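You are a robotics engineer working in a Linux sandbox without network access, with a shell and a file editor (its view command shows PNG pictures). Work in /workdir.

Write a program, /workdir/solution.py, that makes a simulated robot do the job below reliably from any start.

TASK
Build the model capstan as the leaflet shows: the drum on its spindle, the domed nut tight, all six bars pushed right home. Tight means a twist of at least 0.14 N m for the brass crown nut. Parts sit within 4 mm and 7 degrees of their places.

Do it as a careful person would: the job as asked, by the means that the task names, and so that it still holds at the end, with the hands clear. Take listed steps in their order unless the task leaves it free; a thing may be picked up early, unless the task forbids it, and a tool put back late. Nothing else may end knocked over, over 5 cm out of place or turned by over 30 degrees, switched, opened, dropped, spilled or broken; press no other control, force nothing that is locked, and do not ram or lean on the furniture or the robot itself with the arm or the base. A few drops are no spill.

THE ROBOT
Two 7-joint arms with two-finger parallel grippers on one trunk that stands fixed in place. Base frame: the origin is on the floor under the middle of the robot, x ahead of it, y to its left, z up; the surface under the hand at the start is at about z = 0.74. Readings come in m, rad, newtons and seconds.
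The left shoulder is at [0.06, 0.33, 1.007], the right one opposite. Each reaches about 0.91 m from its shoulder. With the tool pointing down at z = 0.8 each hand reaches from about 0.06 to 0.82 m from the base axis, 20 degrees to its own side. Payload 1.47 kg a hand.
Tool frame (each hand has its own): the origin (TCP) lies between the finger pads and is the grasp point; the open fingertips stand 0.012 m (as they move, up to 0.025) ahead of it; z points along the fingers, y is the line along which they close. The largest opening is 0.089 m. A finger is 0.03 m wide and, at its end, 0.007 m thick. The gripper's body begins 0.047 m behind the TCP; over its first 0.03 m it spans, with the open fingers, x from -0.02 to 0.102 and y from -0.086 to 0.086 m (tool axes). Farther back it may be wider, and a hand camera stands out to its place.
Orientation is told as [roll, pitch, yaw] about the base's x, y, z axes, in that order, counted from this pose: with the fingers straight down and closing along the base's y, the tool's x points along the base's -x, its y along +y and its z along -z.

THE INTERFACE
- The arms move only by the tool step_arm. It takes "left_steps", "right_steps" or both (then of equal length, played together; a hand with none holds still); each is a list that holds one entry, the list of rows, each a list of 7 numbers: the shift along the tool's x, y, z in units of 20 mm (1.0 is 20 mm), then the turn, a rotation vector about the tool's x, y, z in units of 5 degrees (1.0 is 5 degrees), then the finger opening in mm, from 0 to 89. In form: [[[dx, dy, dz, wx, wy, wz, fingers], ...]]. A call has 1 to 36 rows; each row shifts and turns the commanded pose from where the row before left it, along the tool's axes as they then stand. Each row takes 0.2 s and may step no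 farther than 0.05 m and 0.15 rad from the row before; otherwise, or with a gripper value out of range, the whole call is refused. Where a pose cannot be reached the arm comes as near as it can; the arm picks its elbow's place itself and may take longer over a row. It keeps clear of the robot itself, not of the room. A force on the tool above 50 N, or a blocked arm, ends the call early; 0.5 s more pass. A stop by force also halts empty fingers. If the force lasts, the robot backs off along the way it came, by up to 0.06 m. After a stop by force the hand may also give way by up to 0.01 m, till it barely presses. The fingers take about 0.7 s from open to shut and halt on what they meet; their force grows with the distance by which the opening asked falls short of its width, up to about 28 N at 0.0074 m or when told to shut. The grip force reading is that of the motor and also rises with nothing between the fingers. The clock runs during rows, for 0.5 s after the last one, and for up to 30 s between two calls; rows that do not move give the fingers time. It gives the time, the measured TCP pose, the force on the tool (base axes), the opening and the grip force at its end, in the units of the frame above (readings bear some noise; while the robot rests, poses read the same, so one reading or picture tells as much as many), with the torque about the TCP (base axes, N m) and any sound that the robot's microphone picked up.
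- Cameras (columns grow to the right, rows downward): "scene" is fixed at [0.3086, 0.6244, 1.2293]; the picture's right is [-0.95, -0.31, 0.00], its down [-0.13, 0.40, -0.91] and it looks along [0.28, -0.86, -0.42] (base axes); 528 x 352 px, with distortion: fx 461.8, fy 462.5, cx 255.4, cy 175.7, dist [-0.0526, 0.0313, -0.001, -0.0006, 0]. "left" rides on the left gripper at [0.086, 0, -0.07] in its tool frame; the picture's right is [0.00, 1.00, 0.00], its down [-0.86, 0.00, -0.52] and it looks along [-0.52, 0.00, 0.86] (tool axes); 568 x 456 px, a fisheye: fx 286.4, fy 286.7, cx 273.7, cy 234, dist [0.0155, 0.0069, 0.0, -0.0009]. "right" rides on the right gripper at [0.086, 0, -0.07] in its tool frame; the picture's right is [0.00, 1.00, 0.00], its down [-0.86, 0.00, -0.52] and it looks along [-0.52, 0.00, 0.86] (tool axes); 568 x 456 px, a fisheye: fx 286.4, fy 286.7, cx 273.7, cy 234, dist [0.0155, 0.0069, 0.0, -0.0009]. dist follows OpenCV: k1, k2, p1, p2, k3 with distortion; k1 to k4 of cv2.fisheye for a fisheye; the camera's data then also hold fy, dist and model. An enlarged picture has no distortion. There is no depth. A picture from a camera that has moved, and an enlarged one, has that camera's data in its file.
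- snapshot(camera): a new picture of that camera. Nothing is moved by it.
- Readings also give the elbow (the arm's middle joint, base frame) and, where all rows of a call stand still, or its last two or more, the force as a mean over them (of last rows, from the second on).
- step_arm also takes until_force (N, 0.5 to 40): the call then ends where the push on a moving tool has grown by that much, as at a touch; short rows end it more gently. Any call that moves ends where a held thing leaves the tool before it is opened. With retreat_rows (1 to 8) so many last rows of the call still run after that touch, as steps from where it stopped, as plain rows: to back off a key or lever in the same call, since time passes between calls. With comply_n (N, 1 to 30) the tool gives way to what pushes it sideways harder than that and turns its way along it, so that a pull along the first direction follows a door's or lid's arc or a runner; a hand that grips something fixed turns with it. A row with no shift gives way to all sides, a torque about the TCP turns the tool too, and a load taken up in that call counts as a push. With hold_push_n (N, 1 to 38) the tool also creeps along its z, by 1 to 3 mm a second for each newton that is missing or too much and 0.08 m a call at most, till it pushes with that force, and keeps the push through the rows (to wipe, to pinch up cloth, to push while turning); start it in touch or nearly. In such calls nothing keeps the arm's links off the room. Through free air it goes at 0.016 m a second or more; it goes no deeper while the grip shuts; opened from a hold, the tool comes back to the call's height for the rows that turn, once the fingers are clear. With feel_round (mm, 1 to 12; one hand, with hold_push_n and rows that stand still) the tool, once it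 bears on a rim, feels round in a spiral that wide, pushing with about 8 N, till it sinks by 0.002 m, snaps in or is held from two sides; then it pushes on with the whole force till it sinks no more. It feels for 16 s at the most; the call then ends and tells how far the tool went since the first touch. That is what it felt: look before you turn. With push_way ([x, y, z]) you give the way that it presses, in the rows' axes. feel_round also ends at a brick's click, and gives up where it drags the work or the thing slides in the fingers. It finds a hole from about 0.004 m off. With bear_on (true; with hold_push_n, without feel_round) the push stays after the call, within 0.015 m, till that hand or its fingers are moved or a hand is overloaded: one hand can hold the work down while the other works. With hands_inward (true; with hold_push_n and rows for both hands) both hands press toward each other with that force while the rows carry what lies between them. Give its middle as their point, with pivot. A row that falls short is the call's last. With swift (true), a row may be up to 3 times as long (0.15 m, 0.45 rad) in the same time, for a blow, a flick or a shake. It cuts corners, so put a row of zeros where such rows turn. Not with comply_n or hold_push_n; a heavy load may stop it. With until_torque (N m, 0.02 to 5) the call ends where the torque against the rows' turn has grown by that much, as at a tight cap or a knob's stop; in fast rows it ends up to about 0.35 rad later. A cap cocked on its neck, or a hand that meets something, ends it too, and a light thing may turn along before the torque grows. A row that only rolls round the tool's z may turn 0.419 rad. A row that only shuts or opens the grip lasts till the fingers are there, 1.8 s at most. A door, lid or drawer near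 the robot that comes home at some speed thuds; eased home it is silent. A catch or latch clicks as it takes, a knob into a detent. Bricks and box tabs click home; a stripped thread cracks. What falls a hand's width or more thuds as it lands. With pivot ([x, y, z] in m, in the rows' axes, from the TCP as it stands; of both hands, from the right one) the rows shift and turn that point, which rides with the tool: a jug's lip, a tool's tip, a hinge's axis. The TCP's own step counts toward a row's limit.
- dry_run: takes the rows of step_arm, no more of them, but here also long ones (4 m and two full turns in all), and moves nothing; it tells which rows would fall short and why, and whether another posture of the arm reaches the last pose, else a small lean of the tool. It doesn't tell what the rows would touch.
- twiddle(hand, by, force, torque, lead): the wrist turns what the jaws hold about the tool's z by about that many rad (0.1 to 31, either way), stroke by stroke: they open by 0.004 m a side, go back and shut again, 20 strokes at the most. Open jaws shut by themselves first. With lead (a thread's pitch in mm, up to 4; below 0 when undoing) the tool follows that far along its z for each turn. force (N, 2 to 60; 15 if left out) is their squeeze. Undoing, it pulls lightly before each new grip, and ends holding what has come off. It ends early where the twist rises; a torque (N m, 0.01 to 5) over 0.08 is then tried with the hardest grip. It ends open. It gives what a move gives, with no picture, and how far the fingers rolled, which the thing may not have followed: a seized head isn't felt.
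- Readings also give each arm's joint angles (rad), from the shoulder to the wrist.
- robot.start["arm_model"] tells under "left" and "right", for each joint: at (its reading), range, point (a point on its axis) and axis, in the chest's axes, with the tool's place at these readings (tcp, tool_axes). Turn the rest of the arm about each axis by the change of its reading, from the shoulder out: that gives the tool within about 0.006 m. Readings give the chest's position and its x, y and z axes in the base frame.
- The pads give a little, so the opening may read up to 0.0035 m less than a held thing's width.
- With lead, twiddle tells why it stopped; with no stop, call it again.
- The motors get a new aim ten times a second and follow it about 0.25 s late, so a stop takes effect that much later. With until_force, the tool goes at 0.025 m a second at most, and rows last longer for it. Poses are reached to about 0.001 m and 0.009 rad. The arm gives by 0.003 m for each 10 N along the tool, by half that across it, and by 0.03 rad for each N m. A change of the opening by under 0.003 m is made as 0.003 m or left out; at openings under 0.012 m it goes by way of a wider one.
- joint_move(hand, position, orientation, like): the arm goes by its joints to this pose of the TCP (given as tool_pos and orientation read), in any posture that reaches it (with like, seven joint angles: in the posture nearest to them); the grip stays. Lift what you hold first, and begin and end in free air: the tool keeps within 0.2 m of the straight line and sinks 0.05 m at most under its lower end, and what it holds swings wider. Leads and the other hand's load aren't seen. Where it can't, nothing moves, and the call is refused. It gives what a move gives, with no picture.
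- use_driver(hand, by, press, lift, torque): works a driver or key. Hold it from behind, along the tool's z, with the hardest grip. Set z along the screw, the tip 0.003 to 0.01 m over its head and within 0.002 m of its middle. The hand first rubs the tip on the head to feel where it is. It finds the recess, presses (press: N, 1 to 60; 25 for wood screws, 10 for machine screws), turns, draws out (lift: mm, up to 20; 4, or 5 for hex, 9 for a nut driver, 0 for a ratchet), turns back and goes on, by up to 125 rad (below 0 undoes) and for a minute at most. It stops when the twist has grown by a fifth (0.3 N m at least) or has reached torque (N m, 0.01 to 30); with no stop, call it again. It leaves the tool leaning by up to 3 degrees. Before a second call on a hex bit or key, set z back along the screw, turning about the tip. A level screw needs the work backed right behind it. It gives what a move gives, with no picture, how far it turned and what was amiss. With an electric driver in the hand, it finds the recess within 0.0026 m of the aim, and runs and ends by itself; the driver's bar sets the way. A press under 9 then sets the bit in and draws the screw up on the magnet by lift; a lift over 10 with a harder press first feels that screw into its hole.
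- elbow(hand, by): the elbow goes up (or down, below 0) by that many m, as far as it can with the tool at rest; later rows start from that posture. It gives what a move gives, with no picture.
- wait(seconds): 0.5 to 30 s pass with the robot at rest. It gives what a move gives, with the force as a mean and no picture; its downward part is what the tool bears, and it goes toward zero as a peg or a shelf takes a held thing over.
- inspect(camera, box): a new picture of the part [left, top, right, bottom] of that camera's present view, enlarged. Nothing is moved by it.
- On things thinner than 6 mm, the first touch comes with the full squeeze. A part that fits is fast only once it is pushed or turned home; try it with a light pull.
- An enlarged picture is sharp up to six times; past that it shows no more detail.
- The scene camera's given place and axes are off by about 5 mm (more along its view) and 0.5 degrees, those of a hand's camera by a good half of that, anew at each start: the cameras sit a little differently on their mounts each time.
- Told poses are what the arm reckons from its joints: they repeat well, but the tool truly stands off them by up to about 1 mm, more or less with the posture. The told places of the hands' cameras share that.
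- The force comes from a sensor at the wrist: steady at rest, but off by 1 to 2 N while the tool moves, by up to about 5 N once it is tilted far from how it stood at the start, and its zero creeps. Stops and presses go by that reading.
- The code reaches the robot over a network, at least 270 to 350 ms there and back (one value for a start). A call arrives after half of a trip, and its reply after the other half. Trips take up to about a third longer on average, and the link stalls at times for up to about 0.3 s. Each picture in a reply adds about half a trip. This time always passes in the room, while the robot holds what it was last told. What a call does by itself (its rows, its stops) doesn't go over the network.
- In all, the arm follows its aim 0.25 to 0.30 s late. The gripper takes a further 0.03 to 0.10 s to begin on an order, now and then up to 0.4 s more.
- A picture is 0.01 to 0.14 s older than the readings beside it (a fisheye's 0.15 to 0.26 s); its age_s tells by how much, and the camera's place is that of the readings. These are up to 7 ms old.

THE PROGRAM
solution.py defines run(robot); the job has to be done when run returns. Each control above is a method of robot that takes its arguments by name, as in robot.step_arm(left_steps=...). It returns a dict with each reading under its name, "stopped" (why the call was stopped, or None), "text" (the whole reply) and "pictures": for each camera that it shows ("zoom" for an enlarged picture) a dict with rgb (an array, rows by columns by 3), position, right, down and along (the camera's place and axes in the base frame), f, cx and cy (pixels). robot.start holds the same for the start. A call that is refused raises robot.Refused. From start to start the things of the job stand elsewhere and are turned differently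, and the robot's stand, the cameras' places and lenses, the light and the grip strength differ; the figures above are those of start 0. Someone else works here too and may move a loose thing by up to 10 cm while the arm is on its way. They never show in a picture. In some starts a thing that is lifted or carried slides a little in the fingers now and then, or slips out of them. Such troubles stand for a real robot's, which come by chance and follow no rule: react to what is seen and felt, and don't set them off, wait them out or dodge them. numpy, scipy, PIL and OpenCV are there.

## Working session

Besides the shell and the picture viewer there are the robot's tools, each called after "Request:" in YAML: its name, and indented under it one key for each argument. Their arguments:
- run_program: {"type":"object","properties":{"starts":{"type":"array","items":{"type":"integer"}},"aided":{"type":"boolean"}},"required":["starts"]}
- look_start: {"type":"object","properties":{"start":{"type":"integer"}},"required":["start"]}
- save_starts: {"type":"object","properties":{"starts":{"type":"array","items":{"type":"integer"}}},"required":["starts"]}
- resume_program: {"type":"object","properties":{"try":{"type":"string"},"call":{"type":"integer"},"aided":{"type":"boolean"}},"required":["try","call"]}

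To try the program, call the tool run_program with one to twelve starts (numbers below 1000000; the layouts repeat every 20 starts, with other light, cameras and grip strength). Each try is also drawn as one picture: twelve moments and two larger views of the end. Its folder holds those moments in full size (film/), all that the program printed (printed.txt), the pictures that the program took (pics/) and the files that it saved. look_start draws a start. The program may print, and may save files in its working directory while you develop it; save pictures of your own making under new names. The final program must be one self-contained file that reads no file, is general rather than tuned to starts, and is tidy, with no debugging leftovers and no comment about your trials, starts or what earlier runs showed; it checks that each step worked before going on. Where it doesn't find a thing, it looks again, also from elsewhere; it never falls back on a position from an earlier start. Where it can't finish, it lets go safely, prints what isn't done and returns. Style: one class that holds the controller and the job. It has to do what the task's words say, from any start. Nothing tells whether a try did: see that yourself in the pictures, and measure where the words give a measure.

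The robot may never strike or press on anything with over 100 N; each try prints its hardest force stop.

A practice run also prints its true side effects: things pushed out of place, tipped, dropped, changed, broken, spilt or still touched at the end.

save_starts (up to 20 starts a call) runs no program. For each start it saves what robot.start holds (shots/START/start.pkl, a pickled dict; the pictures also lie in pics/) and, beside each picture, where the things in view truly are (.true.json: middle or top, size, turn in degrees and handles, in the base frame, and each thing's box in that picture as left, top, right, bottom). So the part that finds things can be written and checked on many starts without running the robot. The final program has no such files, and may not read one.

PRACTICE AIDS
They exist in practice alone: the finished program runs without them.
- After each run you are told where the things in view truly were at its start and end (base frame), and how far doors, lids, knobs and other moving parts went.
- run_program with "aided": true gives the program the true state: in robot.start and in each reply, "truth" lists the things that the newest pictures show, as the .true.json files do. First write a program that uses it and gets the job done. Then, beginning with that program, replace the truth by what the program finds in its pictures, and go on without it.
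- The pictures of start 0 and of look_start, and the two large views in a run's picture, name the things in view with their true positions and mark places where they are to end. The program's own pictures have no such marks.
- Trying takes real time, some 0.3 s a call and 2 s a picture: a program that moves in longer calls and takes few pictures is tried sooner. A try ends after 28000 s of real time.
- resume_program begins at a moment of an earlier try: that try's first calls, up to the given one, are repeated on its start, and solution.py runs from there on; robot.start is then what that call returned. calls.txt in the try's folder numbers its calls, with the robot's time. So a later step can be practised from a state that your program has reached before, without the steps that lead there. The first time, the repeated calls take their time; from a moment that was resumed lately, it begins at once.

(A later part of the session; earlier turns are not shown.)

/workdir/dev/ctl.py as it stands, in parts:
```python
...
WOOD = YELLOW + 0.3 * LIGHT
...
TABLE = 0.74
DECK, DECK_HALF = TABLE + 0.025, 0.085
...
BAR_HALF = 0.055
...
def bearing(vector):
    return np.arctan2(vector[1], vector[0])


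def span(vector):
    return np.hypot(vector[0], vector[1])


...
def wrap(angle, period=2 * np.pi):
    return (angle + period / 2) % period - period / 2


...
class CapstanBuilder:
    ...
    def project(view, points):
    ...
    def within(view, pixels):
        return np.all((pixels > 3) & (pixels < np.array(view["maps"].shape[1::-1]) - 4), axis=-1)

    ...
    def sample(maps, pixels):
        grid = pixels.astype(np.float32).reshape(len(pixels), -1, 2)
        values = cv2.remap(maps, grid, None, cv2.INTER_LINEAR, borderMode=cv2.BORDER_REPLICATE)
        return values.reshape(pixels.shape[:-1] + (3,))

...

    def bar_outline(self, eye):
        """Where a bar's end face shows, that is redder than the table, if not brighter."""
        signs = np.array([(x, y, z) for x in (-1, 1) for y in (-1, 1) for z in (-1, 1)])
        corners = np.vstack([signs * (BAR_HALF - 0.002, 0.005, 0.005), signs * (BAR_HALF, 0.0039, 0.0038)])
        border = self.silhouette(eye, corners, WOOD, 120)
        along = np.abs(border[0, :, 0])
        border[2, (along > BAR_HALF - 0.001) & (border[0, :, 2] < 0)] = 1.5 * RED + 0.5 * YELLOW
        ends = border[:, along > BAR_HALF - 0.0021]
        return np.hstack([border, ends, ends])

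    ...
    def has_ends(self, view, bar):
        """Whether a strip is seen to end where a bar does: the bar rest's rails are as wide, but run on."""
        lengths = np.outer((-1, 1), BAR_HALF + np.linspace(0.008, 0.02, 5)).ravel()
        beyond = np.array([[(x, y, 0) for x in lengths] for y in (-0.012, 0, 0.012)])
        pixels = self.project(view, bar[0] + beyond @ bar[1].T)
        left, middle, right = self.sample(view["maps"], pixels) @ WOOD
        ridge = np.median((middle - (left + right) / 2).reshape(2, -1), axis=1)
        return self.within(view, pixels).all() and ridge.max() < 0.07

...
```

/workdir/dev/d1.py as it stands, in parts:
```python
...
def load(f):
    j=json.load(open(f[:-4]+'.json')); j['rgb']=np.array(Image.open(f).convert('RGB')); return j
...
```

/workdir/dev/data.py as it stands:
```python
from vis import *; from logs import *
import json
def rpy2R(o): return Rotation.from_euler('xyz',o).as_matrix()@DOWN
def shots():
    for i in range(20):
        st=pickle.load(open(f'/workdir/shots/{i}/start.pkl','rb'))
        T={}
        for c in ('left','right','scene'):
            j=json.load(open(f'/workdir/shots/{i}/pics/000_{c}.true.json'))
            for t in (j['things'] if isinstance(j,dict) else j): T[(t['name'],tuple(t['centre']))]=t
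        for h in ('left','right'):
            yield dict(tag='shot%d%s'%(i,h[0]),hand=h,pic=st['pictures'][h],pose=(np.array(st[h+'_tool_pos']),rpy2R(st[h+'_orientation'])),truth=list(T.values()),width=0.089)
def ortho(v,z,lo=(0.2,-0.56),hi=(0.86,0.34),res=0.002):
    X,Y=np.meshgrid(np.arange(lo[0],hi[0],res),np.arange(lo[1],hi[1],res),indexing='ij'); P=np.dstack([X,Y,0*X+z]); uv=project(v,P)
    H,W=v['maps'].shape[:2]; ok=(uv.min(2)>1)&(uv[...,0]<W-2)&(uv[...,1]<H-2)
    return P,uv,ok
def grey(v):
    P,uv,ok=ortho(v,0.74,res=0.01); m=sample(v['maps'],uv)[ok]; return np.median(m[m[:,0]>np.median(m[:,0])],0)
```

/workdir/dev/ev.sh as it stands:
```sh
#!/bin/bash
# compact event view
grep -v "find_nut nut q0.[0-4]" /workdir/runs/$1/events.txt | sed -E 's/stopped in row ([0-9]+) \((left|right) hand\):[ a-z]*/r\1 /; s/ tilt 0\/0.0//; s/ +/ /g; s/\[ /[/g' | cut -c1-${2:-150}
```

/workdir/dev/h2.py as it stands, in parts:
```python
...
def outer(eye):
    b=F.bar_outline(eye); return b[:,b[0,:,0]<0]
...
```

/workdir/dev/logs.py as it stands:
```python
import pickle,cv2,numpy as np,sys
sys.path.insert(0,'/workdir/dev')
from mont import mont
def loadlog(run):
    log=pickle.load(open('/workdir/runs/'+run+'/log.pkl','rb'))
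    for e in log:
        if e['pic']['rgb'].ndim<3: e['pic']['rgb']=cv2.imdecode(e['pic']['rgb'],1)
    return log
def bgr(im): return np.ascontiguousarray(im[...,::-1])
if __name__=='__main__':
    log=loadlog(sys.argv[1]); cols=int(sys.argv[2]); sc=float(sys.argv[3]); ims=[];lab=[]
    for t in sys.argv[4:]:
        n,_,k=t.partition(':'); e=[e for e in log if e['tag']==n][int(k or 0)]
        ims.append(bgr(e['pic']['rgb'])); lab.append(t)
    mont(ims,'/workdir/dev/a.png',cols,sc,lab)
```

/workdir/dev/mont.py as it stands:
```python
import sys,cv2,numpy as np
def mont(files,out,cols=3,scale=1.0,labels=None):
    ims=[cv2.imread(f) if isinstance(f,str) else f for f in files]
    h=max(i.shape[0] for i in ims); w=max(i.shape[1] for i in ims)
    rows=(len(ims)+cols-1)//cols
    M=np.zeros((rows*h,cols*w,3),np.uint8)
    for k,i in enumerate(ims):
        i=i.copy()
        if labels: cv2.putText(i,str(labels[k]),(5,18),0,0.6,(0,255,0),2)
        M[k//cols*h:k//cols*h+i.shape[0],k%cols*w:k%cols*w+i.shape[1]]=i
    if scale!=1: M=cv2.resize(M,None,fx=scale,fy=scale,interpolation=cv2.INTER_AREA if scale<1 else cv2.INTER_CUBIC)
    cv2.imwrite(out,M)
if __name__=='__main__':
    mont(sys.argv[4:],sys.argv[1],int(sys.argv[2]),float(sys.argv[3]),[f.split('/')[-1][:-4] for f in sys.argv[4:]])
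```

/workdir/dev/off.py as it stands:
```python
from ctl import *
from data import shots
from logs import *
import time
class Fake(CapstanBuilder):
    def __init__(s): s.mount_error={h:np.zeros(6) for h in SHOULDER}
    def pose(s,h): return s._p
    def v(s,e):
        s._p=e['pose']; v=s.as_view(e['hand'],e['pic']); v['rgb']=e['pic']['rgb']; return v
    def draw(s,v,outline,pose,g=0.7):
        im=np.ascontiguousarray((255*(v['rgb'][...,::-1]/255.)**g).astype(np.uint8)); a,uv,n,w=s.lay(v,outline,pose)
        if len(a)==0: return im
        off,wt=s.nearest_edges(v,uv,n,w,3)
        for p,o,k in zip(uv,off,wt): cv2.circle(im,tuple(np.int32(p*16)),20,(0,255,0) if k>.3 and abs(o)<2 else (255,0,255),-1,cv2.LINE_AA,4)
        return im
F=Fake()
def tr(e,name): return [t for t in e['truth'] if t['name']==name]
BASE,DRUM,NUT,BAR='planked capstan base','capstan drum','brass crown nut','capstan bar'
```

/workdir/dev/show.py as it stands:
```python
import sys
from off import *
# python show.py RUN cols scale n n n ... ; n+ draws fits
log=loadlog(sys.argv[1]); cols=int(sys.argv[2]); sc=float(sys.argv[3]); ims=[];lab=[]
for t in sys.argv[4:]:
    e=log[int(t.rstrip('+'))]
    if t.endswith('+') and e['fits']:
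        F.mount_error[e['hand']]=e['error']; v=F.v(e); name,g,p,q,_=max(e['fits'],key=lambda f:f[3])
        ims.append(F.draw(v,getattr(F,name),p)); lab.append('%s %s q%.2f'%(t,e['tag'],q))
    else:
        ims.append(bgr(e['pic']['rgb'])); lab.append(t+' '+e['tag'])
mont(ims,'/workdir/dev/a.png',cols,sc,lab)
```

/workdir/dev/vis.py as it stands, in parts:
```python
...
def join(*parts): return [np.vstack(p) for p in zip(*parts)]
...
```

```bash
cd /workdir/dev; python - <<'E'
from off import *
log=loadlog('064_start317')
for n in range(82,135):
    if n<len(log): print(n,log[n]['tag'],round(log[n]['clock']),[ (np.round(f[2][0],3).tolist(),round(f[3],2)) for f in log[n]['fits'] if f[3]>0.7 and log[n]['tag']=='findW'])
print([(t['centre'],t['yaw'],t['tilt']) for t in tr(log[93],BAR)])
E
python show.py 064_start317 3 1 84 88 93+ 94+ 96+ 102+
```

```text
82 sight_base 745 []
83 view_deck 745 []
84 findW 745 [([0.657, -0.304, 0.755], np.float64(0.83)), ([0.595, -0.324, 0.758], np.float64(0.94))]
85 findW 752 [([0.598, -0.332, 0.756], np.float64(0.81)), ([0.677, -0.367, 0.756], np.float64(0.92)), ([0.653, -0.309, 0.753], np.float64(0.84)), ([0.531, -0.364, 0.754], np.float64(0.9)), ([0.557, -0.421, 0.757], np.float64(0.92)), ([0.606, -0.399, 0.756], np.float64(0.82)), ([0.578, -0.411, 0.757], np.float64(0.83)), ([0.647, -0.381, 0.756], np.float64(0.83)), ([0.602, -0.346, 0.758], np.float64(0.74))]
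86 findW 757 []
87 findW 762 [([0.551, -0.418, 0.753], np.float64(0.89)), ([0.67, -0.364, 0.753], np.float64(0.73)), ([0.596, -0.326, 0.755], np.float64(0.74)), ([0.385, 0.285, 0.759], np.float64(0.76))]
88 findW 768 [([0.539, -0.359, 0.756], np.float64(0.9)), ([0.555, -0.352, 0.755], np.float64(0.74))]
89 findW 775 [([0.526, -0.366, 0.756], np.float64(0.92)), ([0.551, -0.424, 0.757], np.float64(0.9)), ([0.671, -0.37, 0.756], np.float64(0.9)), ([0.58, -0.411, 0.756], np.float64(0.81)), ([0.628, -0.389, 0.756], np.float64(0.8)), ([0.68, -0.366, 0.748], np.float64(0.9)), ([0.557, -0.352, 0.752], np.float64(0.71))]
90 sight_base 783 []
91 view_deck 783 []
92 findW 783 [([0.658, -0.305, 0.754], np.float64(0.9)), ([0.595, -0.324, 0.759], np.float64(0.95))]
93 findW 790 [([0.598, -0.33, 0.753], np.float64(0.84)), ([0.677, -0.367, 0.756], np.float64(0.9)), ([0.653, -0.309, 0.753], np.float64(0.84)), ([0.531, -0.364, 0.754], np.float64(0.9)), ([0.557, -0.421, 0.758], np.float64(0.92)), ([0.614, -0.395, 0.757], np.float64(0.83)), ([0.629, -0.389, 0.756], np.float64(0.83)), ([0.602, -0.346, 0.758], np.float64(0.74))]
94 close_up 797 []
95 sight_base 813 []
96 sight_held 817 []
97 sight_base 833 []
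98 sight_base 853 []
99 view_deck 853 []
100 findW 853 [([0.659, -0.304, 0.756], np.float64(0.85)), ([0.524, -0.376, 0.753], np.float64(0.84)), ([0.583, -0.348, 0.76], np.float64(0.84))]
101 findW 860 [([0.682, -0.366, 0.755], np.float64(0.9)), ([0.654, -0.309, 0.757], np.float64(0.89)), ([0.578, -0.362, 0.764], np.float64(0.84)), ([0.64, -0.385, 0.757], np.float64(0.83)), ([0.532, -0.365, 0.757], np.float64(0.85)), ([0.56, -0.423, 0.76], np.float64(0.9)), ([0.601, -0.404, 0.759], np.float64(0.81)), ([0.617, -0.326, 0.756], np.float64(0.74))]
102 close_up 865 []
103 sight_base 881 []
104 view_deck 881 []
105 findW 881 [([0.527, -0.375, 0.754], np.float64(0.85)), ([0.642, -0.313, 0.757], np.float64(0.71)), ([0.584, -0.348, 0.76], np.float64(0.84)), ([0.662, -0.303, 0.758], np.float64(0.82))]
106 findW 888 [([0.684, -0.366, 0.755], np.float64(0.9)), ([0.647, -0.383, 0.758], np.float64(0.83)), ([0.657, -0.308, 0.755], np.float64(0.9)), ([0.58, -0.362, 0.763], np.float64(0.81)), ([0.6, -0.405, 0.759], np.float64(0.81)), ([0.534, -0.365, 0.756], np.float64(0.83)), ([0.562, -0.423, 0.76], np.float64(0.9)), ([0.622, -0.324, 0.756], np.float64(0.75))]
107 findW 894 []
108 findW 899 [([0.677, -0.364, 0.754], np.float64(0.84)), ([0.385, 0.282, 0.756], np.float64(0.77)), ([0.608, -0.331, 0.753], np.float64(0.71)), ([0.537, -0.364, 0.757], np.float64(0.77)), ([0.564, -0.422, 0.755], np.float64(0.86)), ([0.642, -0.381, 0.756], np.float64(0.72)), ([0.386, 0.31, 0.754], np.float64(0.75))]
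109 findW 905 [([0.544, -0.364, 0.755], np.float64(0.74)), ([0.661, -0.306, 0.758], np.float64(0.9)), ([0.625, -0.323, 0.759], np.float64(0.7)), ([0.527, -0.373, 0.75], np.float64(0.94))]
110 findW 912 [([0.678, -0.368, 0.755], np.float64(0.88)), ([0.563, -0.422, 0.758], np.float64(0.88)), ([0.574, -0.365, 0.758], np.float64(0.85)), ([0.634, -0.389, 0.756], np.float64(0.78)), ([0.589, -0.41, 0.757], np.float64(0.76)), ([0.537, -0.363, 0.756], np.float64(0.86)), ([0.596, -0.335, 0.754], np.float64(0.83))]
111 close_up 917 []
112 sight_base 938 []
113 view_deck 938 []
114 findW 938 [([0.535, -0.376, 0.754], np.float64(0.84)), ([0.646, -0.316, 0.756], np.float64(0.73))]
115 findW 945 [([0.691, -0.366, 0.754], np.float64(0.9)), ([0.663, -0.309, 0.756], np.float64(0.89)), ([0.655, -0.383, 0.757], np.float64(0.83)), ([0.586, -0.363, 0.764], np.float64(0.79)), ([0.542, -0.366, 0.758], np.float64(0.86)), ([0.57, -0.424, 0.759], np.float64(0.91)), ([0.615, -0.402, 0.757], np.float64(0.82)), ([0.629, -0.325, 0.756], np.float64(0.74))]
116 findW 950 []
117 findW 956 [([0.684, -0.364, 0.755], np.float64(0.81)), ([0.581, -0.355, 0.754], np.float64(0.74)), ([0.385, 0.285, 0.758], np.float64(0.78)), ([0.545, -0.366, 0.755], np.float64(0.79)), ([0.571, -0.422, 0.757], np.float64(0.87)), ([0.611, -0.334, 0.752], np.float64(0.72)), ([0.387, 0.312, 0.746], np.float64(0.79))]
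118 findW 962 []
119 findW 969 [([0.685, -0.368, 0.755], np.float64(0.86)), ([0.57, -0.423, 0.758], np.float64(0.88)), ([0.579, -0.367, 0.76], np.float64(0.85)), ([0.648, -0.386, 0.757], np.float64(0.78)), ([0.544, -0.364, 0.756], np.float64(0.85)), ([0.601, -0.408, 0.755], np.float64(0.77)), ([0.597, -0.339, 0.755], np.float64(0.82))]
120 close_up 974 []
121 sight_base 995 []
122 view_deck 995 []
123 findW 995 [([0.539, -0.374, 0.755], np.float64(0.83)), ([0.649, -0.316, 0.757], np.float64(0.74))]
124 findW 1002 [([0.694, -0.367, 0.754], np.float64(0.9)), ([0.663, -0.381, 0.757], np.float64(0.83)), ([0.589, -0.363, 0.764], np.float64(0.81)), ([0.668, -0.309, 0.755], np.float64(0.89)), ([0.615, -0.404, 0.757], np.float64(0.81)), ([0.545, -0.366, 0.759], np.float64(0.85)), ([0.573, -0.424, 0.759], np.float64(0.91)), ([0.632, -0.326, 0.756], np.float64(0.76))]
125 findW 1008 []
126 findW 1013 [([0.685, -0.366, 0.755], np.float64(0.83)), ([0.585, -0.355, 0.753], np.float64(0.78)), ([0.385, 0.288, 0.76], np.float64(0.78)), ([0.573, -0.423, 0.756], np.float64(0.87)), ([0.547, -0.366, 0.756], np.float64(0.78)), ([0.387, 0.308, 0.752], np.float64(0.76))]
127 findW 1019 []
128 findW 1026 [([0.688, -0.369, 0.755], np.float64(0.87)), ([0.572, -0.423, 0.759], np.float64(0.88)), ([0.582, -0.367, 0.759], np.float64(0.83)), ([0.649, -0.387, 0.758], np.float64(0.79)), ([0.602, -0.409, 0.757], np.float64(0.77)), ([0.547, -0.364, 0.756], np.float64(0.85)), ([0.603, -0.338, 0.752], np.float64(0.84))]
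129 close_up 1032 []
130 sight_base 1046 []
131 findW 1046 []
132 find_base 1046 []
133 find_base 1046 []
134 findW 1054 []
[([0.597, -0.083, 0.83], 160.0, 3), ([0.646, -0.041, 0.83], 103.0, 3), ([0.722, -0.128, 0.83], -18.0, 3), ([0.71, -0.063, 0.83], 40.0, 3), ([0.596, -0.327, 0.757], -75.0, 13), ([0.609, -0.149, 0.83], -140.0, 3)]
```

View /workdir/dev/a.png

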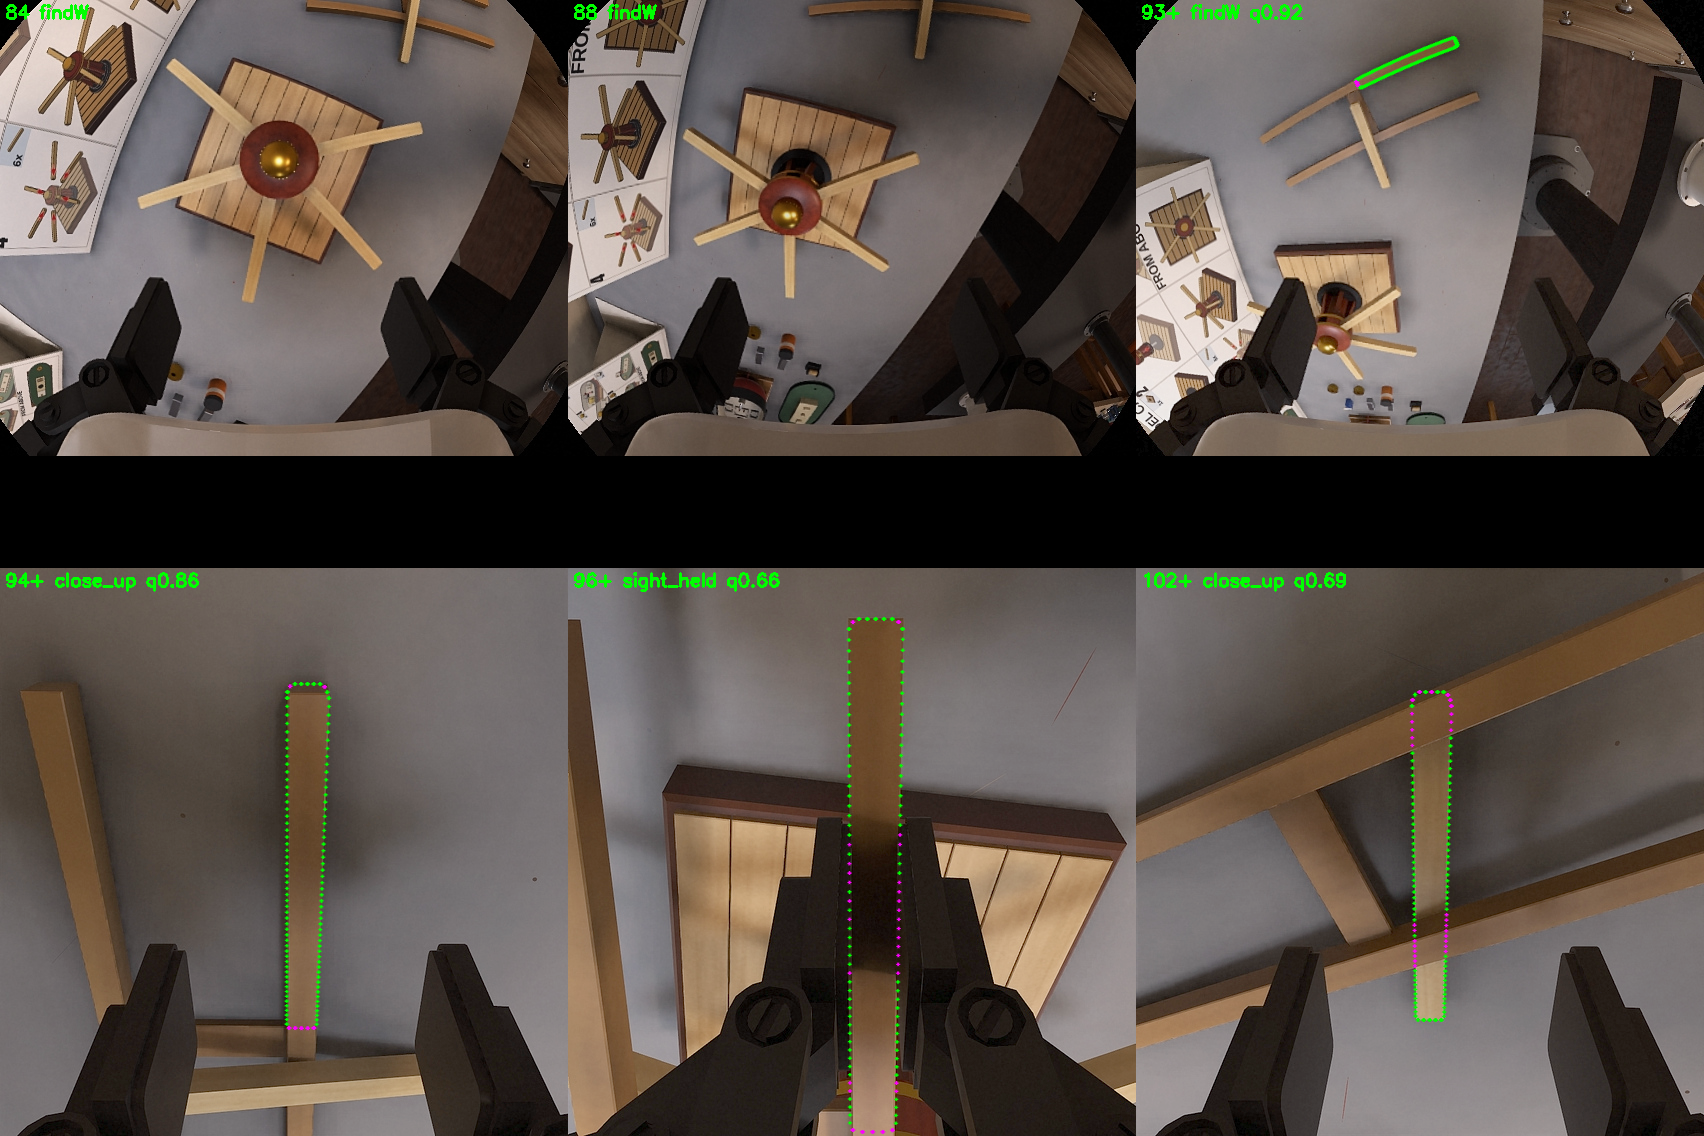

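```bash
cd /workdir/dev; cat off.py; cat > c1.py <<'E'
from off import *
import glob
def col(v,pose,z=0.005):
    pts=np.array([[(x,y,z) for x in np.linspace(-0.05,0.05,21)] for y in (-0.002,0,0.002)])
    px=F.project(v,pose[0]+pts@pose[1].T)
    if not F.within(v,px).all(): return None
    return np.median(F.sample(v['maps'],px).reshape(-1,3),axis=0)
for f in sorted(glob.glob('/workdir/runs/051_*/log.pkl')+glob.glob('/workdir/runs/064_*/log.pkl')):
    name=f.split('/')[-2]; log=loadlog(name); B=[];R=[];C=[]
    for e in log:
        if e['hand']!='right' or not e['truth'] or not e['fits'] or e['fits'][0][0]!='bar_outline' or e['tag'] not in('findW','close_up'): continue
        F.mount_error['right']=e['error']; v=F.v(e); rest=tr(e,'bar rest')
        for nm,g,p,q,_ in e['fits']:
            if q<0.7: continue
            c=col(v,p)
            if c is None: continue
            d=[(span(np.array(t['centre'])-p[0]),abs(wrap(np.radians(t['yaw'])-bearing(p[1][:,0]),np.pi))) for t in tr(e,BAR)]
            if any(a<0.012 and b<0.2 for a,b in d): (B if e['tag']=='findW' else C).append(c)
            elif rest and span(np.array(rest[0]['centre'])-p[0])<0.11 and abs(wrap(np.radians(rest[0]['yaw'])+np.pi/2-bearing(p[1][:,0]),np.pi))<0.1: R.append(c)
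    s=lambda X,k:'%.2f..%.2f'%(np.min(X,0)[k],np.max(X,0)[k]) if len(X) else '-'
    print(name,'L',s(B,0),s(C,0),s(R,0),'| R',s(B,1),s(C,1),s(R,1),'| Y',s(B,2),s(C,2),s(R,2),len(B),len(R))
E
python c1.py
```

```text
from ctl import *
from data import shots
from logs import *
import time
class Fake(CapstanBuilder):
    def __init__(s): s.mount_error={h:np.zeros(6) for h in SHOULDER}
    def pose(s,h): return s._p
    def v(s,e):
        s._p=e['pose']; v=s.as_view(e['hand'],e['pic']); v['rgb']=e['pic']['rgb']; return v
    def draw(s,v,outline,pose,g=0.7):
        im=np.ascontiguousarray((255*(v['rgb'][...,::-1]/255.)**g).astype(np.uint8)); a,uv,n,w=s.lay(v,outline,pose)
        if len(a)==0: return im
        off,wt=s.nearest_edges(v,uv,n,w,3)
        for p,o,k in zip(uv,off,wt): cv2.circle(im,tuple(np.int32(p*16)),20,(0,255,0) if k>.3 and abs(o)<2 else (255,0,255),-1,cv2.LINE_AA,4)
        return im
F=Fake()
def tr(e,name): return [t for t in e['truth'] if t['name']==name]
BASE,DRUM,NUT,BAR='planked capstan base','capstan drum','brass crown nut','capstan bar'
051_start300 L 4.95..5.09 4.39..4.62 4.49..4.81 | R 0.23..0.26 0.28..0.33 0.31..0.39 | Y 0.36..0.44 0.43..0.49 0.32..0.47 21 22
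051_start301 L 5.21..5.49 4.60..5.06 4.68..5.38 | R 0.00..0.18 0.20..0.25 0.17..0.33 | Y 0.23..0.38 0.36..0.42 0.21..0.49 17 14
051_start302 L - - - | R - - - | Y - - - 0 0
051_start303 L 5.11..5.40 4.53..4.79 4.70..5.13 | R 0.11..0.18 0.21..0.26 0.18..0.26 | Y 0.22..0.37 0.36..0.40 0.18..0.36 15 7
051_start304 L 4.98..5.42 4.55..4.82 4.39..5.21 | R 0.11..0.23 0.22..0.26 0.19..0.34 | Y 0.22..0.36 0.36..0.40 0.16..0.42 25 21
051_start305 L 5.14..5.40 4.45..5.03 4.96..4.97 | R 0.09..0.20 0.24..0.28 0.25..0.28 | Y 0.27..0.34 0.35..0.42 0.29..0.29 27 2
051_start306 L 4.94..5.28 4.35..4.79 4.45..4.99 | R 0.19..0.25 0.25..0.33 0.26..0.37 | Y 0.31..0.46 0.42..0.54 0.28..0.50 17 21
051_start307 L 5.18..5.45 4.47..4.73 5.00..5.24 | R 0.03..0.24 0.28..0.33 0.23..0.33 | Y 0.30..0.44 0.45..0.50 0.27..0.41 22 13
051_start308 L 5.25..5.49 4.43..4.81 5.05..5.24 | R 0.02..0.17 0.23..0.27 0.18..0.27 | Y 0.18..0.33 0.35..0.41 0.16..0.31 22 2
051_start309 L 4.99..5.15 4.41..4.74 4.47..5.05 | R 0.22..0.25 0.28..0.36 0.28..0.37 | Y 0.34..0.40 0.40..0.53 0.28..0.48 14 10
064_start310 L 4.88..5.20 4.43..4.80 4.85..4.94 | R 0.13..0.17 0.21..0.26 0.24..0.25 | Y 0.27..0.39 0.40..0.49 0.36..0.39 22 4
064_start311 L - - - | R - - - | Y - - - 0 0
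064_start312 L 5.08..5.35 4.29..4.89 4.52..5.13 | R 0.15..0.23 0.25..0.34 0.22..0.37 | Y 0.21..0.37 0.34..0.47 0.18..0.37 23 21
064_start313 L 5.08..5.48 4.56..5.20 4.58..5.21 | R 0.00..0.22 0.20..0.30 0.22..0.36 | Y 0.25..0.36 0.35..0.47 0.20..0.45 23 29
064_start314 L 5.09..5.54 4.60..5.14 4.90..5.39 | R 0.00..0.24 0.23..0.31 0.15..0.38 | Y 0.11..0.38 0.34..0.45 0.14..0.47 29 25
064_start315 L 5.19..5.52 4.49..5.13 4.87..5.33 | R -0.00..0.16 0.20..0.27 0.17..0.30 | Y 0.13..0.34 0.36..0.45 0.18..0.43 41 11
064_start316 L 5.08..5.42 4.25..5.22 4.43..5.06 | R 0.10..0.25 0.24..0.33 0.24..0.41 | Y 0.23..0.41 0.37..0.47 0.22..0.49 41 17
064_start317 L 4.45..5.07 4.31..4.56 4.04..4.77 | R 0.19..0.31 0.25..0.30 0.27..0.41 | Y 0.28..0.49 0.36..0.43 0.21..0.56 37 117
064_start318 L 5.25..5.47 4.58..5.08 4.98..5.27 | R 0.04..0.17 0.17..0.28 0.17..0.25 | Y 0.19..0.34 0.30..0.42 0.21..0.29 37 32
064_start319 L 5.30..5.45 4.73..5.06 4.70..5.24 | R 0.00..0.18 0.24..0.29 0.26..0.37 | Y 0.33..0.44 0.42..0.49 0.34..0.51 30 30
```

```bash
cd /workdir; for s in 318 316; do dev/ev.sh 064_start$s 130 | sed -n '/DROP/,$p' | grep "DROP\|PROBLEM\|close_up\|straddle\|fetch_bar\|> follow r[0-9] .*0\.7[0-9]*\] " | grep -v "on purpose" | head -50; echo; done
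```

```text
 563.6 DROP capstan bar from [0.5 -0.301 0.886] (0.300 off axis) -> None
 586.1 #65 close_up bar q0.85 [0.5796 -0.297 0.7577] err [0.8 -0.8 -0.7] tilt 90/0.2 
 586.1 straddle [0.58 -0.297 0.773] swing 1.30 room 101.0
 593.7 > follow r6 [0.5792, -0.2973, 0.7871] [-0.1, -0.8, 0.8]
 593.7 PROBLEM the fingers met something on their way in ['mount_bars', 'fetch_bar', 'pick', 'grip', 'straddle', 'straddle'] [0.57
 614.6 #70 close_up bar q0.91 [0.5682 -0.2721 0.7579] err [1. -0.5 -0.9] tilt 0/0.2 
 614.6 straddle [0.568 -0.272 0.773] swing 1.16 room 88.4
 621.2 > follow r7 [0.5684, -0.2726, 0.787] [-0.6, -0.6, 2.3]
 621.2 PROBLEM the fingers met something on their way in ['mount_bars', 'fetch_bar', 'pick', 'grip', 'straddle', 'straddle'] [0.56
 642.5 #75 close_up bar q0.92 [0.529 -0.2573 0.7577] err [0.3 -0.1 -0.7] tilt 0/0.2 
 642.5 straddle [0.529 -0.257 0.773] swing 1.08 room 81.7
 660.0 DROP capstan bar from [0.497 -0.123 0.885] (0.130 off axis) -> None
 676.1 #79 close_up bar q0.92 [0.485 -0.2368 0.7578] err [0.8 0.1 -0.8] tilt 90/0.2 
 676.1 straddle [0.485 -0.237 0.773] swing 1.44 room 66.4
 735.8 #86 close_up bar q0.92 [0.5794 -0.297 0.7581] err [0.9 -0.5 -1.1] tilt 90/0.3 
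 735.8 straddle [0.576 -0.315 0.778] swing 1.33 room 115.9
 743.8 > follow r8 [0.576, -0.3143, 0.7871] [0.1, -0.7, 0.0]
 743.8 PROBLEM the fingers met something on their way in ['mount_bars', 'fetch_bar', 'pick', 'grip', 'straddle', 'straddle'] [0.57
 768.5 #91 close_up bar q0.92 [0.5682 -0.2723 0.7584] err [1.2 -0.5 -1.4] tilt 0/0.4 
 768.5 straddle [0.563 -0.289 0.778] swing 1.19 room 103.7
 775.3 > follow r8 [0.5631, -0.2895, 0.787] [-0.1, -0.4, 1.4]
 775.3 PROBLEM the fingers met something on their way in ['mount_bars', 'fetch_bar', 'pick', 'grip', 'straddle', 'straddle'] [0.56
 796.9 #96 close_up bar q0.93 [0.5682 -0.2715 0.7575] err [0.5 -0.4 -0.5] tilt 0/0.1 
 796.9 straddle [0.573 -0.254 0.778] swing 1.13 room 72.6
 805.0 > follow r8 [0.5737, -0.2542, 0.7868] [0.0, -0.1, 1.3]
 805.0 PROBLEM the fingers met something on their way in ['mount_bars', 'fetch_bar', 'pick', 'grip', 'straddle', 'straddle'] [0.57
 826.0 #101 close_up bar q0.80 [0.5797 -0.2969 0.7574] err [1. 0.1 -0.4] tilt 90/0.1 
 826.0 straddle [0.584 -0.279 0.777] swing 1.25 room 89.3
 831.5 > follow r7 [0.5838, -0.2792, 0.787] [0.0, -1.0, 1.1]
 831.5 PROBLEM the fingers met something on their way in ['mount_bars', 'fetch_bar', 'pick', 'grip', 'straddle', 'straddle'] [0.58
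 859.1 #106 close_up bar q0.76 [0.5793 -0.297 0.7577] err [-1.1 -0.5 -0.7] tilt 90/0.2 
 859.1 straddle [0.579 -0.297 0.773] swing 4.43 room 54.7
 866.9 > follow r7 [0.5798, -0.2961, 0.7873] [0.0, -0.6, 0.8]
 866.9 PROBLEM the fingers met something on their way in ['mount_bars', 'fetch_bar', 'pick', 'grip', 'straddle', 'straddle'] [0.57
 895.6 #111 close_up bar q0.89 [0.5686 -0.2716 0.7575] err [-0.4 0.7 -0.5] tilt 0/0.1 
 895.6 straddle [0.569 -0.272 0.772] swing 4.30 room 30.2
 903.4 > follow r7 [0.5683, -0.2717, 0.7869] [-1.3, -1.0, 2.2]
 903.4 PROBLEM the fingers met something on their way in ['mount_bars', 'fetch_bar', 'pick', 'grip', 'straddle', 'straddle'] [0.56

 520.5 DROP capstan bar from [0.565 -0.162 0.886] (0.087 off axis) -> ([0.507, -0.169, 0.745], 'tilt', 90, 'moved 0.058 axis 0.141
 535.1 #65 close_up bar q0.88 [0.3973 -0.3151 0.7578] err [0. -1.3 -0.8] tilt 0/0.2 
 535.1 straddle [0.397 -0.315 0.773] swing 1.48 room 131.2
 553.0 DROP capstan bar from [0.396 -0.297 0.88 ] (0.302 off axis) -> ([0.507, -0.169, 0.745], 'tilt', 90, 'moved 0.169 axis 0.141
 571.5 #69 close_up bar q0.86 [0.3988 -0.3168 0.7576] err [-0.3 -0.8 -0.6] tilt 0/0.2 
 571.5 straddle [0.399 -0.317 0.773] swing 1.47 room 133.0
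 622.6 #75 close_up bar q0.99 [0.5078 -0.1693 0.7463] err [0.3 -0.8 -1.3] tilt 90/0.2 
 622.6 straddle [0.507 -0.187 0.768] swing 1.24 room -25.1
 633.2 PROBLEM the fingers met something on their way in ['mount_bars', 'fetch_bar', 'pick', 'grip', 'straddle', 'straddle'] [0.50
 657.1 #79 close_up bar q1.00 [0.5081 -0.1679 0.7459] err [1.1 1.1 -0.9] tilt 90/0.2 
 657.1 straddle [0.508 -0.186 0.768] swing 4.37 room -25.7
 667.7 PROBLEM the fingers met something on their way in ['mount_bars', 'fetch_bar', 'pick', 'grip', 'straddle', 'straddle'] [0.50
 689.5 #83 close_up bar q0.84 [0.508 -0.1684 0.7451] err [0.6 1. -0.1] tilt 90/0.2 
 689.5 straddle [0.508 -0.168 0.768] swing 1.20 room -28.4
 710.1 PROBLEM the fingers met something on their way in ['mount_bars', 'fetch_bar', 'pick', 'grip', 'straddle', 'straddle'] [0.50
 727.9 #87 close_up bar q0.81 [0.5079 -0.1684 0.7452] err [0.6 0.9 -0.2] tilt 90/0.2 
 727.9 straddle [0.508 -0.168 0.768] swing 4.34 room -28.4
 739.6 PROBLEM the fingers met something on their way in ['mount_bars', 'fetch_bar', 'pick', 'grip', 'straddle', 'straddle'] [0.50
 757.1 #91 close_up bar q0.93 [0.5077 -0.1695 0.7463] err [0.5 -0.7 -1.3] tilt 90/0.1 
 757.1 straddle [0.508 -0.152 0.768] swing 4.31 room -34.9
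 835.5 #98 close_up bar q0.87 [0.4814 -0.3147 0.7577] err [-0.2 -1.5 -0.7] tilt 0/0.2 
 835.5 straddle [0.481 -0.315 0.773] swing 1.59 room 87.1
 913.0 #107 close_up bar q0.88 [0.5653 -0.3146 0.7581] err [0.7 -1.3 -1.1] tilt 0/0.2 
 913.0 straddle [0.565 -0.315 0.773] swing 1.54 room 61.5
 965.5 straddle [0.697 -0.125 0.844] swing 2.62 room -24.1
 995.4 straddle [0.686 -0.054 0.843] swing 3.59 room -25.7
```

```bash
cd /workdir/dev; cat logs.py; cat > c2.py <<'E'
from off import *
import glob,pickle
def ends2(s,view,bar,far=0.068,pc=60):
    lengths = np.outer((-1, 1), BAR_HALF + np.arange(0.008, far, 0.002))
    beyond = np.array([[(x, y, 0) for x in lengths.ravel()] for y in (-0.012, 0, 0.012)])
    pixels = s.project(view, bar[0] + beyond @ bar[1].T)
    left, middle, right = s.sample(view["maps"], pixels) @ WOOD
    seen=s.within(view,pixels).all(0).reshape(2,-1)
    ridge=(middle-np.maximum(left,right)).reshape(2,-1)
    return ridge,seen
out=[]
for f in sorted(glob.glob('/workdir/runs/05[1]_*/log.pkl')+glob.glob('/workdir/runs/064_*/log.pkl')+glob.glob('/workdir/runs/03[3-9]_*/log.pkl')):
    name=f.split('/')[-2]; log=loadlog(name)
    for n,e in enumerate(log):
        if e['hand']!='right' or not e['truth'] or not e['fits'] or e['fits'][0][0]!='bar_outline' or e['tag']!='findW': continue
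        F.mount_error['right']=e['error']; v=F.v(e); rest=tr(e,'bar rest')
        for nm,g,p,q,_ in e['fits']:
            if q<0.65 or not TABLE<p[0][2]<DECK+0.012: continue
            d=[(span(np.array(t['centre'])-p[0]),abs(wrap(np.radians(t['yaw'])-bearing(p[1][:,0]),np.pi)),t) for t in tr(e,BAR)]
            m=[t for a,b,t in d if a<0.015 and b<0.2]
            if m: k='bar' if abs(m[0]['centre'][2]-0.757)<0.001 and m[0]['tilt']%90==0 else 'fallen'
            elif rest and span(np.array(rest[0]['centre'])-p[0])<0.11 and abs(wrap(np.radians(rest[0]['yaw'])+np.pi/2-bearing(p[1][:,0]),np.pi))<0.1: k='rail'
            else: k='other'
            out.append((name,n,k,q,p,F.has_ends(v,p),*ends2(F,v,p)))
pickle.dump(out,open('c2.pkl','wb')); print(len(out))
E
python c2.py; cat > c3.py <<'E'
import pickle,numpy as np,collections
out=pickle.load(open('c2.pkl','rb'))
def new(r,s,n,pc,th,need):
    if not s[:,:need].all(): return False
    return max(np.percentile(r[i,:n][s[i,:n]],pc) for i in (0,1))<th
def rep(name,f,qs=(0.83,0.75,0.7)):
    print(name,' | '.join('q%.2f '%q+' '.join('%s %d/%d'%(k,sum(f(o) for o in out if o[2]==k and o[3]>q),sum(o[2]==k and o[3]>q for o in out)) for k in ('bar','fallen','rail','other')) for q in qs))
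rep('old',lambda o:o[5])
for n in (20,30):
  for pc in (50,65,80):
    for th in (0.04,0.07):
      for need in (7,):
        rep('%d %d %.2f %d'%(n,pc,th,need),lambda o:new(o[6],o[7],n,pc,th,need),(0.83,0.72))
E
python c3.py
```

```text
import pickle,cv2,numpy as np,sys
sys.path.insert(0,'/workdir/dev')
from mont import mont
def loadlog(run):
    log=pickle.load(open('/workdir/runs/'+run+'/log.pkl','rb'))
    for e in log:
        if e['pic']['rgb'].ndim<3: e['pic']['rgb']=cv2.imdecode(e['pic']['rgb'],1)
    return log
def bgr(im): return np.ascontiguousarray(im[...,::-1])
if __name__=='__main__':
    log=loadlog(sys.argv[1]); cols=int(sys.argv[2]); sc=float(sys.argv[3]); ims=[];lab=[]
    for t in sys.argv[4:]:
        n,_,k=t.partition(':'); e=[e for e in log if e['tag']==n][int(k or 0)]
        ims.append(bgr(e['pic']['rgb'])); lab.append(t)
    mont(ims,'/workdir/dev/a.png',cols,sc,lab)
1576
old q0.83 bar 427/622 fallen 35/46 rail 1/176 other 0/14 | q0.75 bar 449/650 fallen 47/66 rail 5/435 other 4/37 | q0.70 bar 457/661 fallen 49/73 rail 5/579 other 4/68
20 50 0.04 7 q0.83 bar 427/622 fallen 36/46 rail 10/176 other 0/14 | q0.72 bar 458/659 fallen 55/73 rail 25/505 other 8/57
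20 50 0.07 7 q0.83 bar 427/622 fallen 36/46 rail 30/176 other 0/14 | q0.72 bar 458/659 fallen 57/73 rail 65/505 other 8/57
20 65 0.04 7 q0.83 bar 426/622 fallen 33/46 rail 5/176 other 0/14 | q0.72 bar 457/659 fallen 48/73 rail 7/505 other 6/57
20 65 0.07 7 q0.83 bar 427/622 fallen 33/46 rail 10/176 other 0/14 | q0.72 bar 458/659 fallen 49/73 rail 17/505 other 6/57
20 80 0.04 7 q0.83 bar 426/622 fallen 33/46 rail 2/176 other 0/14 | q0.72 bar 457/659 fallen 47/73 rail 2/505 other 4/57
20 80 0.07 7 q0.83 bar 426/622 fallen 33/46 rail 2/176 other 0/14 | q0.72 bar 457/659 fallen 48/73 rail 2/505 other 4/57
30 50 0.04 7 q0.83 bar 432/622 fallen 36/46 rail 4/176 other 0/14 | q0.72 bar 463/659 fallen 57/73 rail 5/505 other 6/57
30 50 0.07 7 q0.83 bar 432/622 fallen 36/46 rail 10/176 other 0/14 | q0.72 bar 463/659 fallen 59/73 rail 19/505 other 6/57
30 65 0.04 7 q0.83 bar 427/622 fallen 33/46 rail 0/176 other 0/14 | q0.72 bar 458/659 fallen 52/73 rail 0/505 other 6/57
30 65 0.07 7 q0.83 bar 427/622 fallen 34/46 rail 0/176 other 0/14 | q0.72 bar 458/659 fallen 54/73 rail 0/505 other 6/57
30 80 0.04 7 q0.83 bar 425/622 fallen 30/46 rail 0/176 other 0/14 | q0.72 bar 456/659 fallen 44/73 rail 0/505 other 3/57
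30 80 0.07 7 q0.83 bar 426/622 fallen 30/46 rail 0/176 other 0/14 | q0.72 bar 457/659 fallen 44/73 rail 0/505 other 3/57
```

```bash
cd /workdir/dev; cat >> c3.py <<'E'
print()
for o in out:
    ok=new(o[6],o[7],30,65,0.07,7)
    if o[3]>0.72 and (o[2]=='other' and ok or o[2] in('fallen','bar') and not ok and o[7][:,:7].all()): print(o[0],o[1],o[2],'%.2f'%o[3],o[4][0].round(3),[round(np.percentile(o[6][i][o[7][i]],65),2) for i in (0,1)])
r=sorted((max(np.percentile(o[6][i][o[7][i]],65) for i in (0,1)),o[0],o[1]) for o in out if o[2]=='rail' and o[3]>0.72 and o[7][:,:7].all()); print([(round(a,3),b,c) for a,b,c in r[:8]])
r=sorted((max(np.percentile(o[6][i][o[7][i]],65) for i in (0,1)),o[0],o[1]) for o in out if o[2]=='bar' and o[3]>0.72 and o[7][:,:7].all()); print([(round(a,3),b,c) for a,b,c in r[-8:]])
E
python c3.py | tail -n +14
```

```text
033_start14 45 fallen 0.80 [ 0.485 -0.265  0.758] [np.float64(-0.11), np.float64(0.13)]
033_start14 55 fallen 0.80 [ 0.486 -0.265  0.76 ] [np.float64(-0.13), np.float64(0.1)]
033_start14 61 fallen 0.89 [ 0.487 -0.264  0.763] [np.float64(-0.12), np.float64(0.15)]
033_start14 68 fallen 0.81 [ 0.486 -0.265  0.759] [np.float64(-0.13), np.float64(0.1)]
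033_start14 75 fallen 0.81 [ 0.486 -0.265  0.76 ] [np.float64(-0.12), np.float64(0.12)]
033_start14 80 fallen 0.83 [ 0.486 -0.264  0.761] [np.float64(-0.03), np.float64(0.16)]
033_start14 84 fallen 0.86 [ 0.486 -0.265  0.761] [np.float64(-0.04), np.float64(0.15)]
033_start14 88 fallen 0.81 [ 0.485 -0.265  0.76 ] [np.float64(-0.03), np.float64(0.13)]
033_start18 65 other 0.77 [ 0.5   -0.172  0.761] [np.float64(-0.04), np.float64(-0.02)]
033_start18 70 other 0.78 [ 0.501 -0.172  0.761] [np.float64(-0.03), np.float64(-0.06)]
033_start18 70 fallen 0.74 [ 0.534 -0.289  0.759] [np.float64(-0.01), np.float64(0.25)]
033_start18 75 other 0.82 [ 0.5   -0.172  0.761] [np.float64(-0.03), np.float64(-0.07)]
033_start18 75 fallen 0.75 [ 0.533 -0.289  0.759] [np.float64(-0.01), np.float64(0.23)]
033_start18 80 other 0.78 [ 0.501 -0.173  0.76 ] [np.float64(-0.03), np.float64(-0.01)]
051_start305 56 bar 0.95 [ 0.388 -0.189  0.755] [np.float64(-0.0), np.float64(0.07)]
051_start305 65 bar 0.96 [ 0.388 -0.189  0.755] [np.float64(0.0), np.float64(0.1)]
051_start305 76 bar 0.96 [ 0.388 -0.189  0.755] [np.float64(-0.01), np.float64(0.12)]
051_start305 83 bar 0.95 [ 0.388 -0.189  0.755] [np.float64(0.01), np.float64(0.09)]
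051_start305 90 bar 0.95 [ 0.387 -0.189  0.755] [np.float64(0.0), np.float64(0.13)]
064_start314 51 fallen 0.93 [ 0.535 -0.241  0.749] [np.float64(0.15), np.float64(-0.0)]
064_start314 55 fallen 0.93 [ 0.535 -0.241  0.748] [np.float64(0.1), np.float64(-0.0)]
064_start317 85 other 0.74 [ 0.602 -0.346  0.758] [np.float64(0.0), np.float64(0.01)]
064_start317 93 other 0.74 [ 0.602 -0.346  0.758] [np.float64(0.0), np.float64(0.0)]
[(np.float64(0.074), '064_start318', 85), (np.float64(0.078), '064_start318', 110), (np.float64(0.079), '064_start318', 100), (np.float64(0.079), '064_start318', 105), (np.float64(0.084), '064_start318', 95), (np.float64(0.084), '064_start318', 90), (np.float64(0.087), '064_start318', 95), (np.float64(0.09), '064_start318', 69)]
[(np.float64(0.025), '051_start305', 84), (np.float64(0.026), '051_start305', 77), (np.float64(0.026), '051_start305', 57), (np.float64(0.072), '051_start305', 56), (np.float64(0.085), '051_start305', 83), (np.float64(0.096), '051_start305', 65), (np.float64(0.119), '051_start305', 76), (np.float64(0.13), '051_start305', 90)]
```

```bash
cd /workdir/dev; python - <<'E'
from off import *
import pickle
out=pickle.load(open('c2.pkl','rb')); ims=[];lab=[]
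for name,n,near in [('033_start14',61,(0.487,-0.264)),('033_start18',75,(0.5,-0.172)),('033_start18',75,(0.533,-0.289)),('051_start305',90,(0.387,-0.189)),('064_start314',51,(0.535,-0.241)),('064_start318',85,None)]:
    e=loadlog(name)[n]; F.mount_error['right']=e['error']; v=F.v(e)
    c=[o for o in out if o[0]==name and o[1]==n]
    o=min(c,key=lambda o:span(o[4][0][:2]-near)) if near else [o for o in c if o[2]=='rail'][0]
    im=bgr(e['pic']['rgb']).copy()
    for x in np.r_[-0.123:-0.063:0.004,0.063:0.123:0.004,0]:
        p=F.project(v,(o[4][0]+x*o[4][1][:,0])[None])[0]; cv2.circle(im,tuple(np.int32(p)),1,(0,255,0),-1)
    ims.append(im); lab.append('%s %d'%(name,n))
mont(ims,'a.png',3,1,lab)
E
```

```text
(no output)
```

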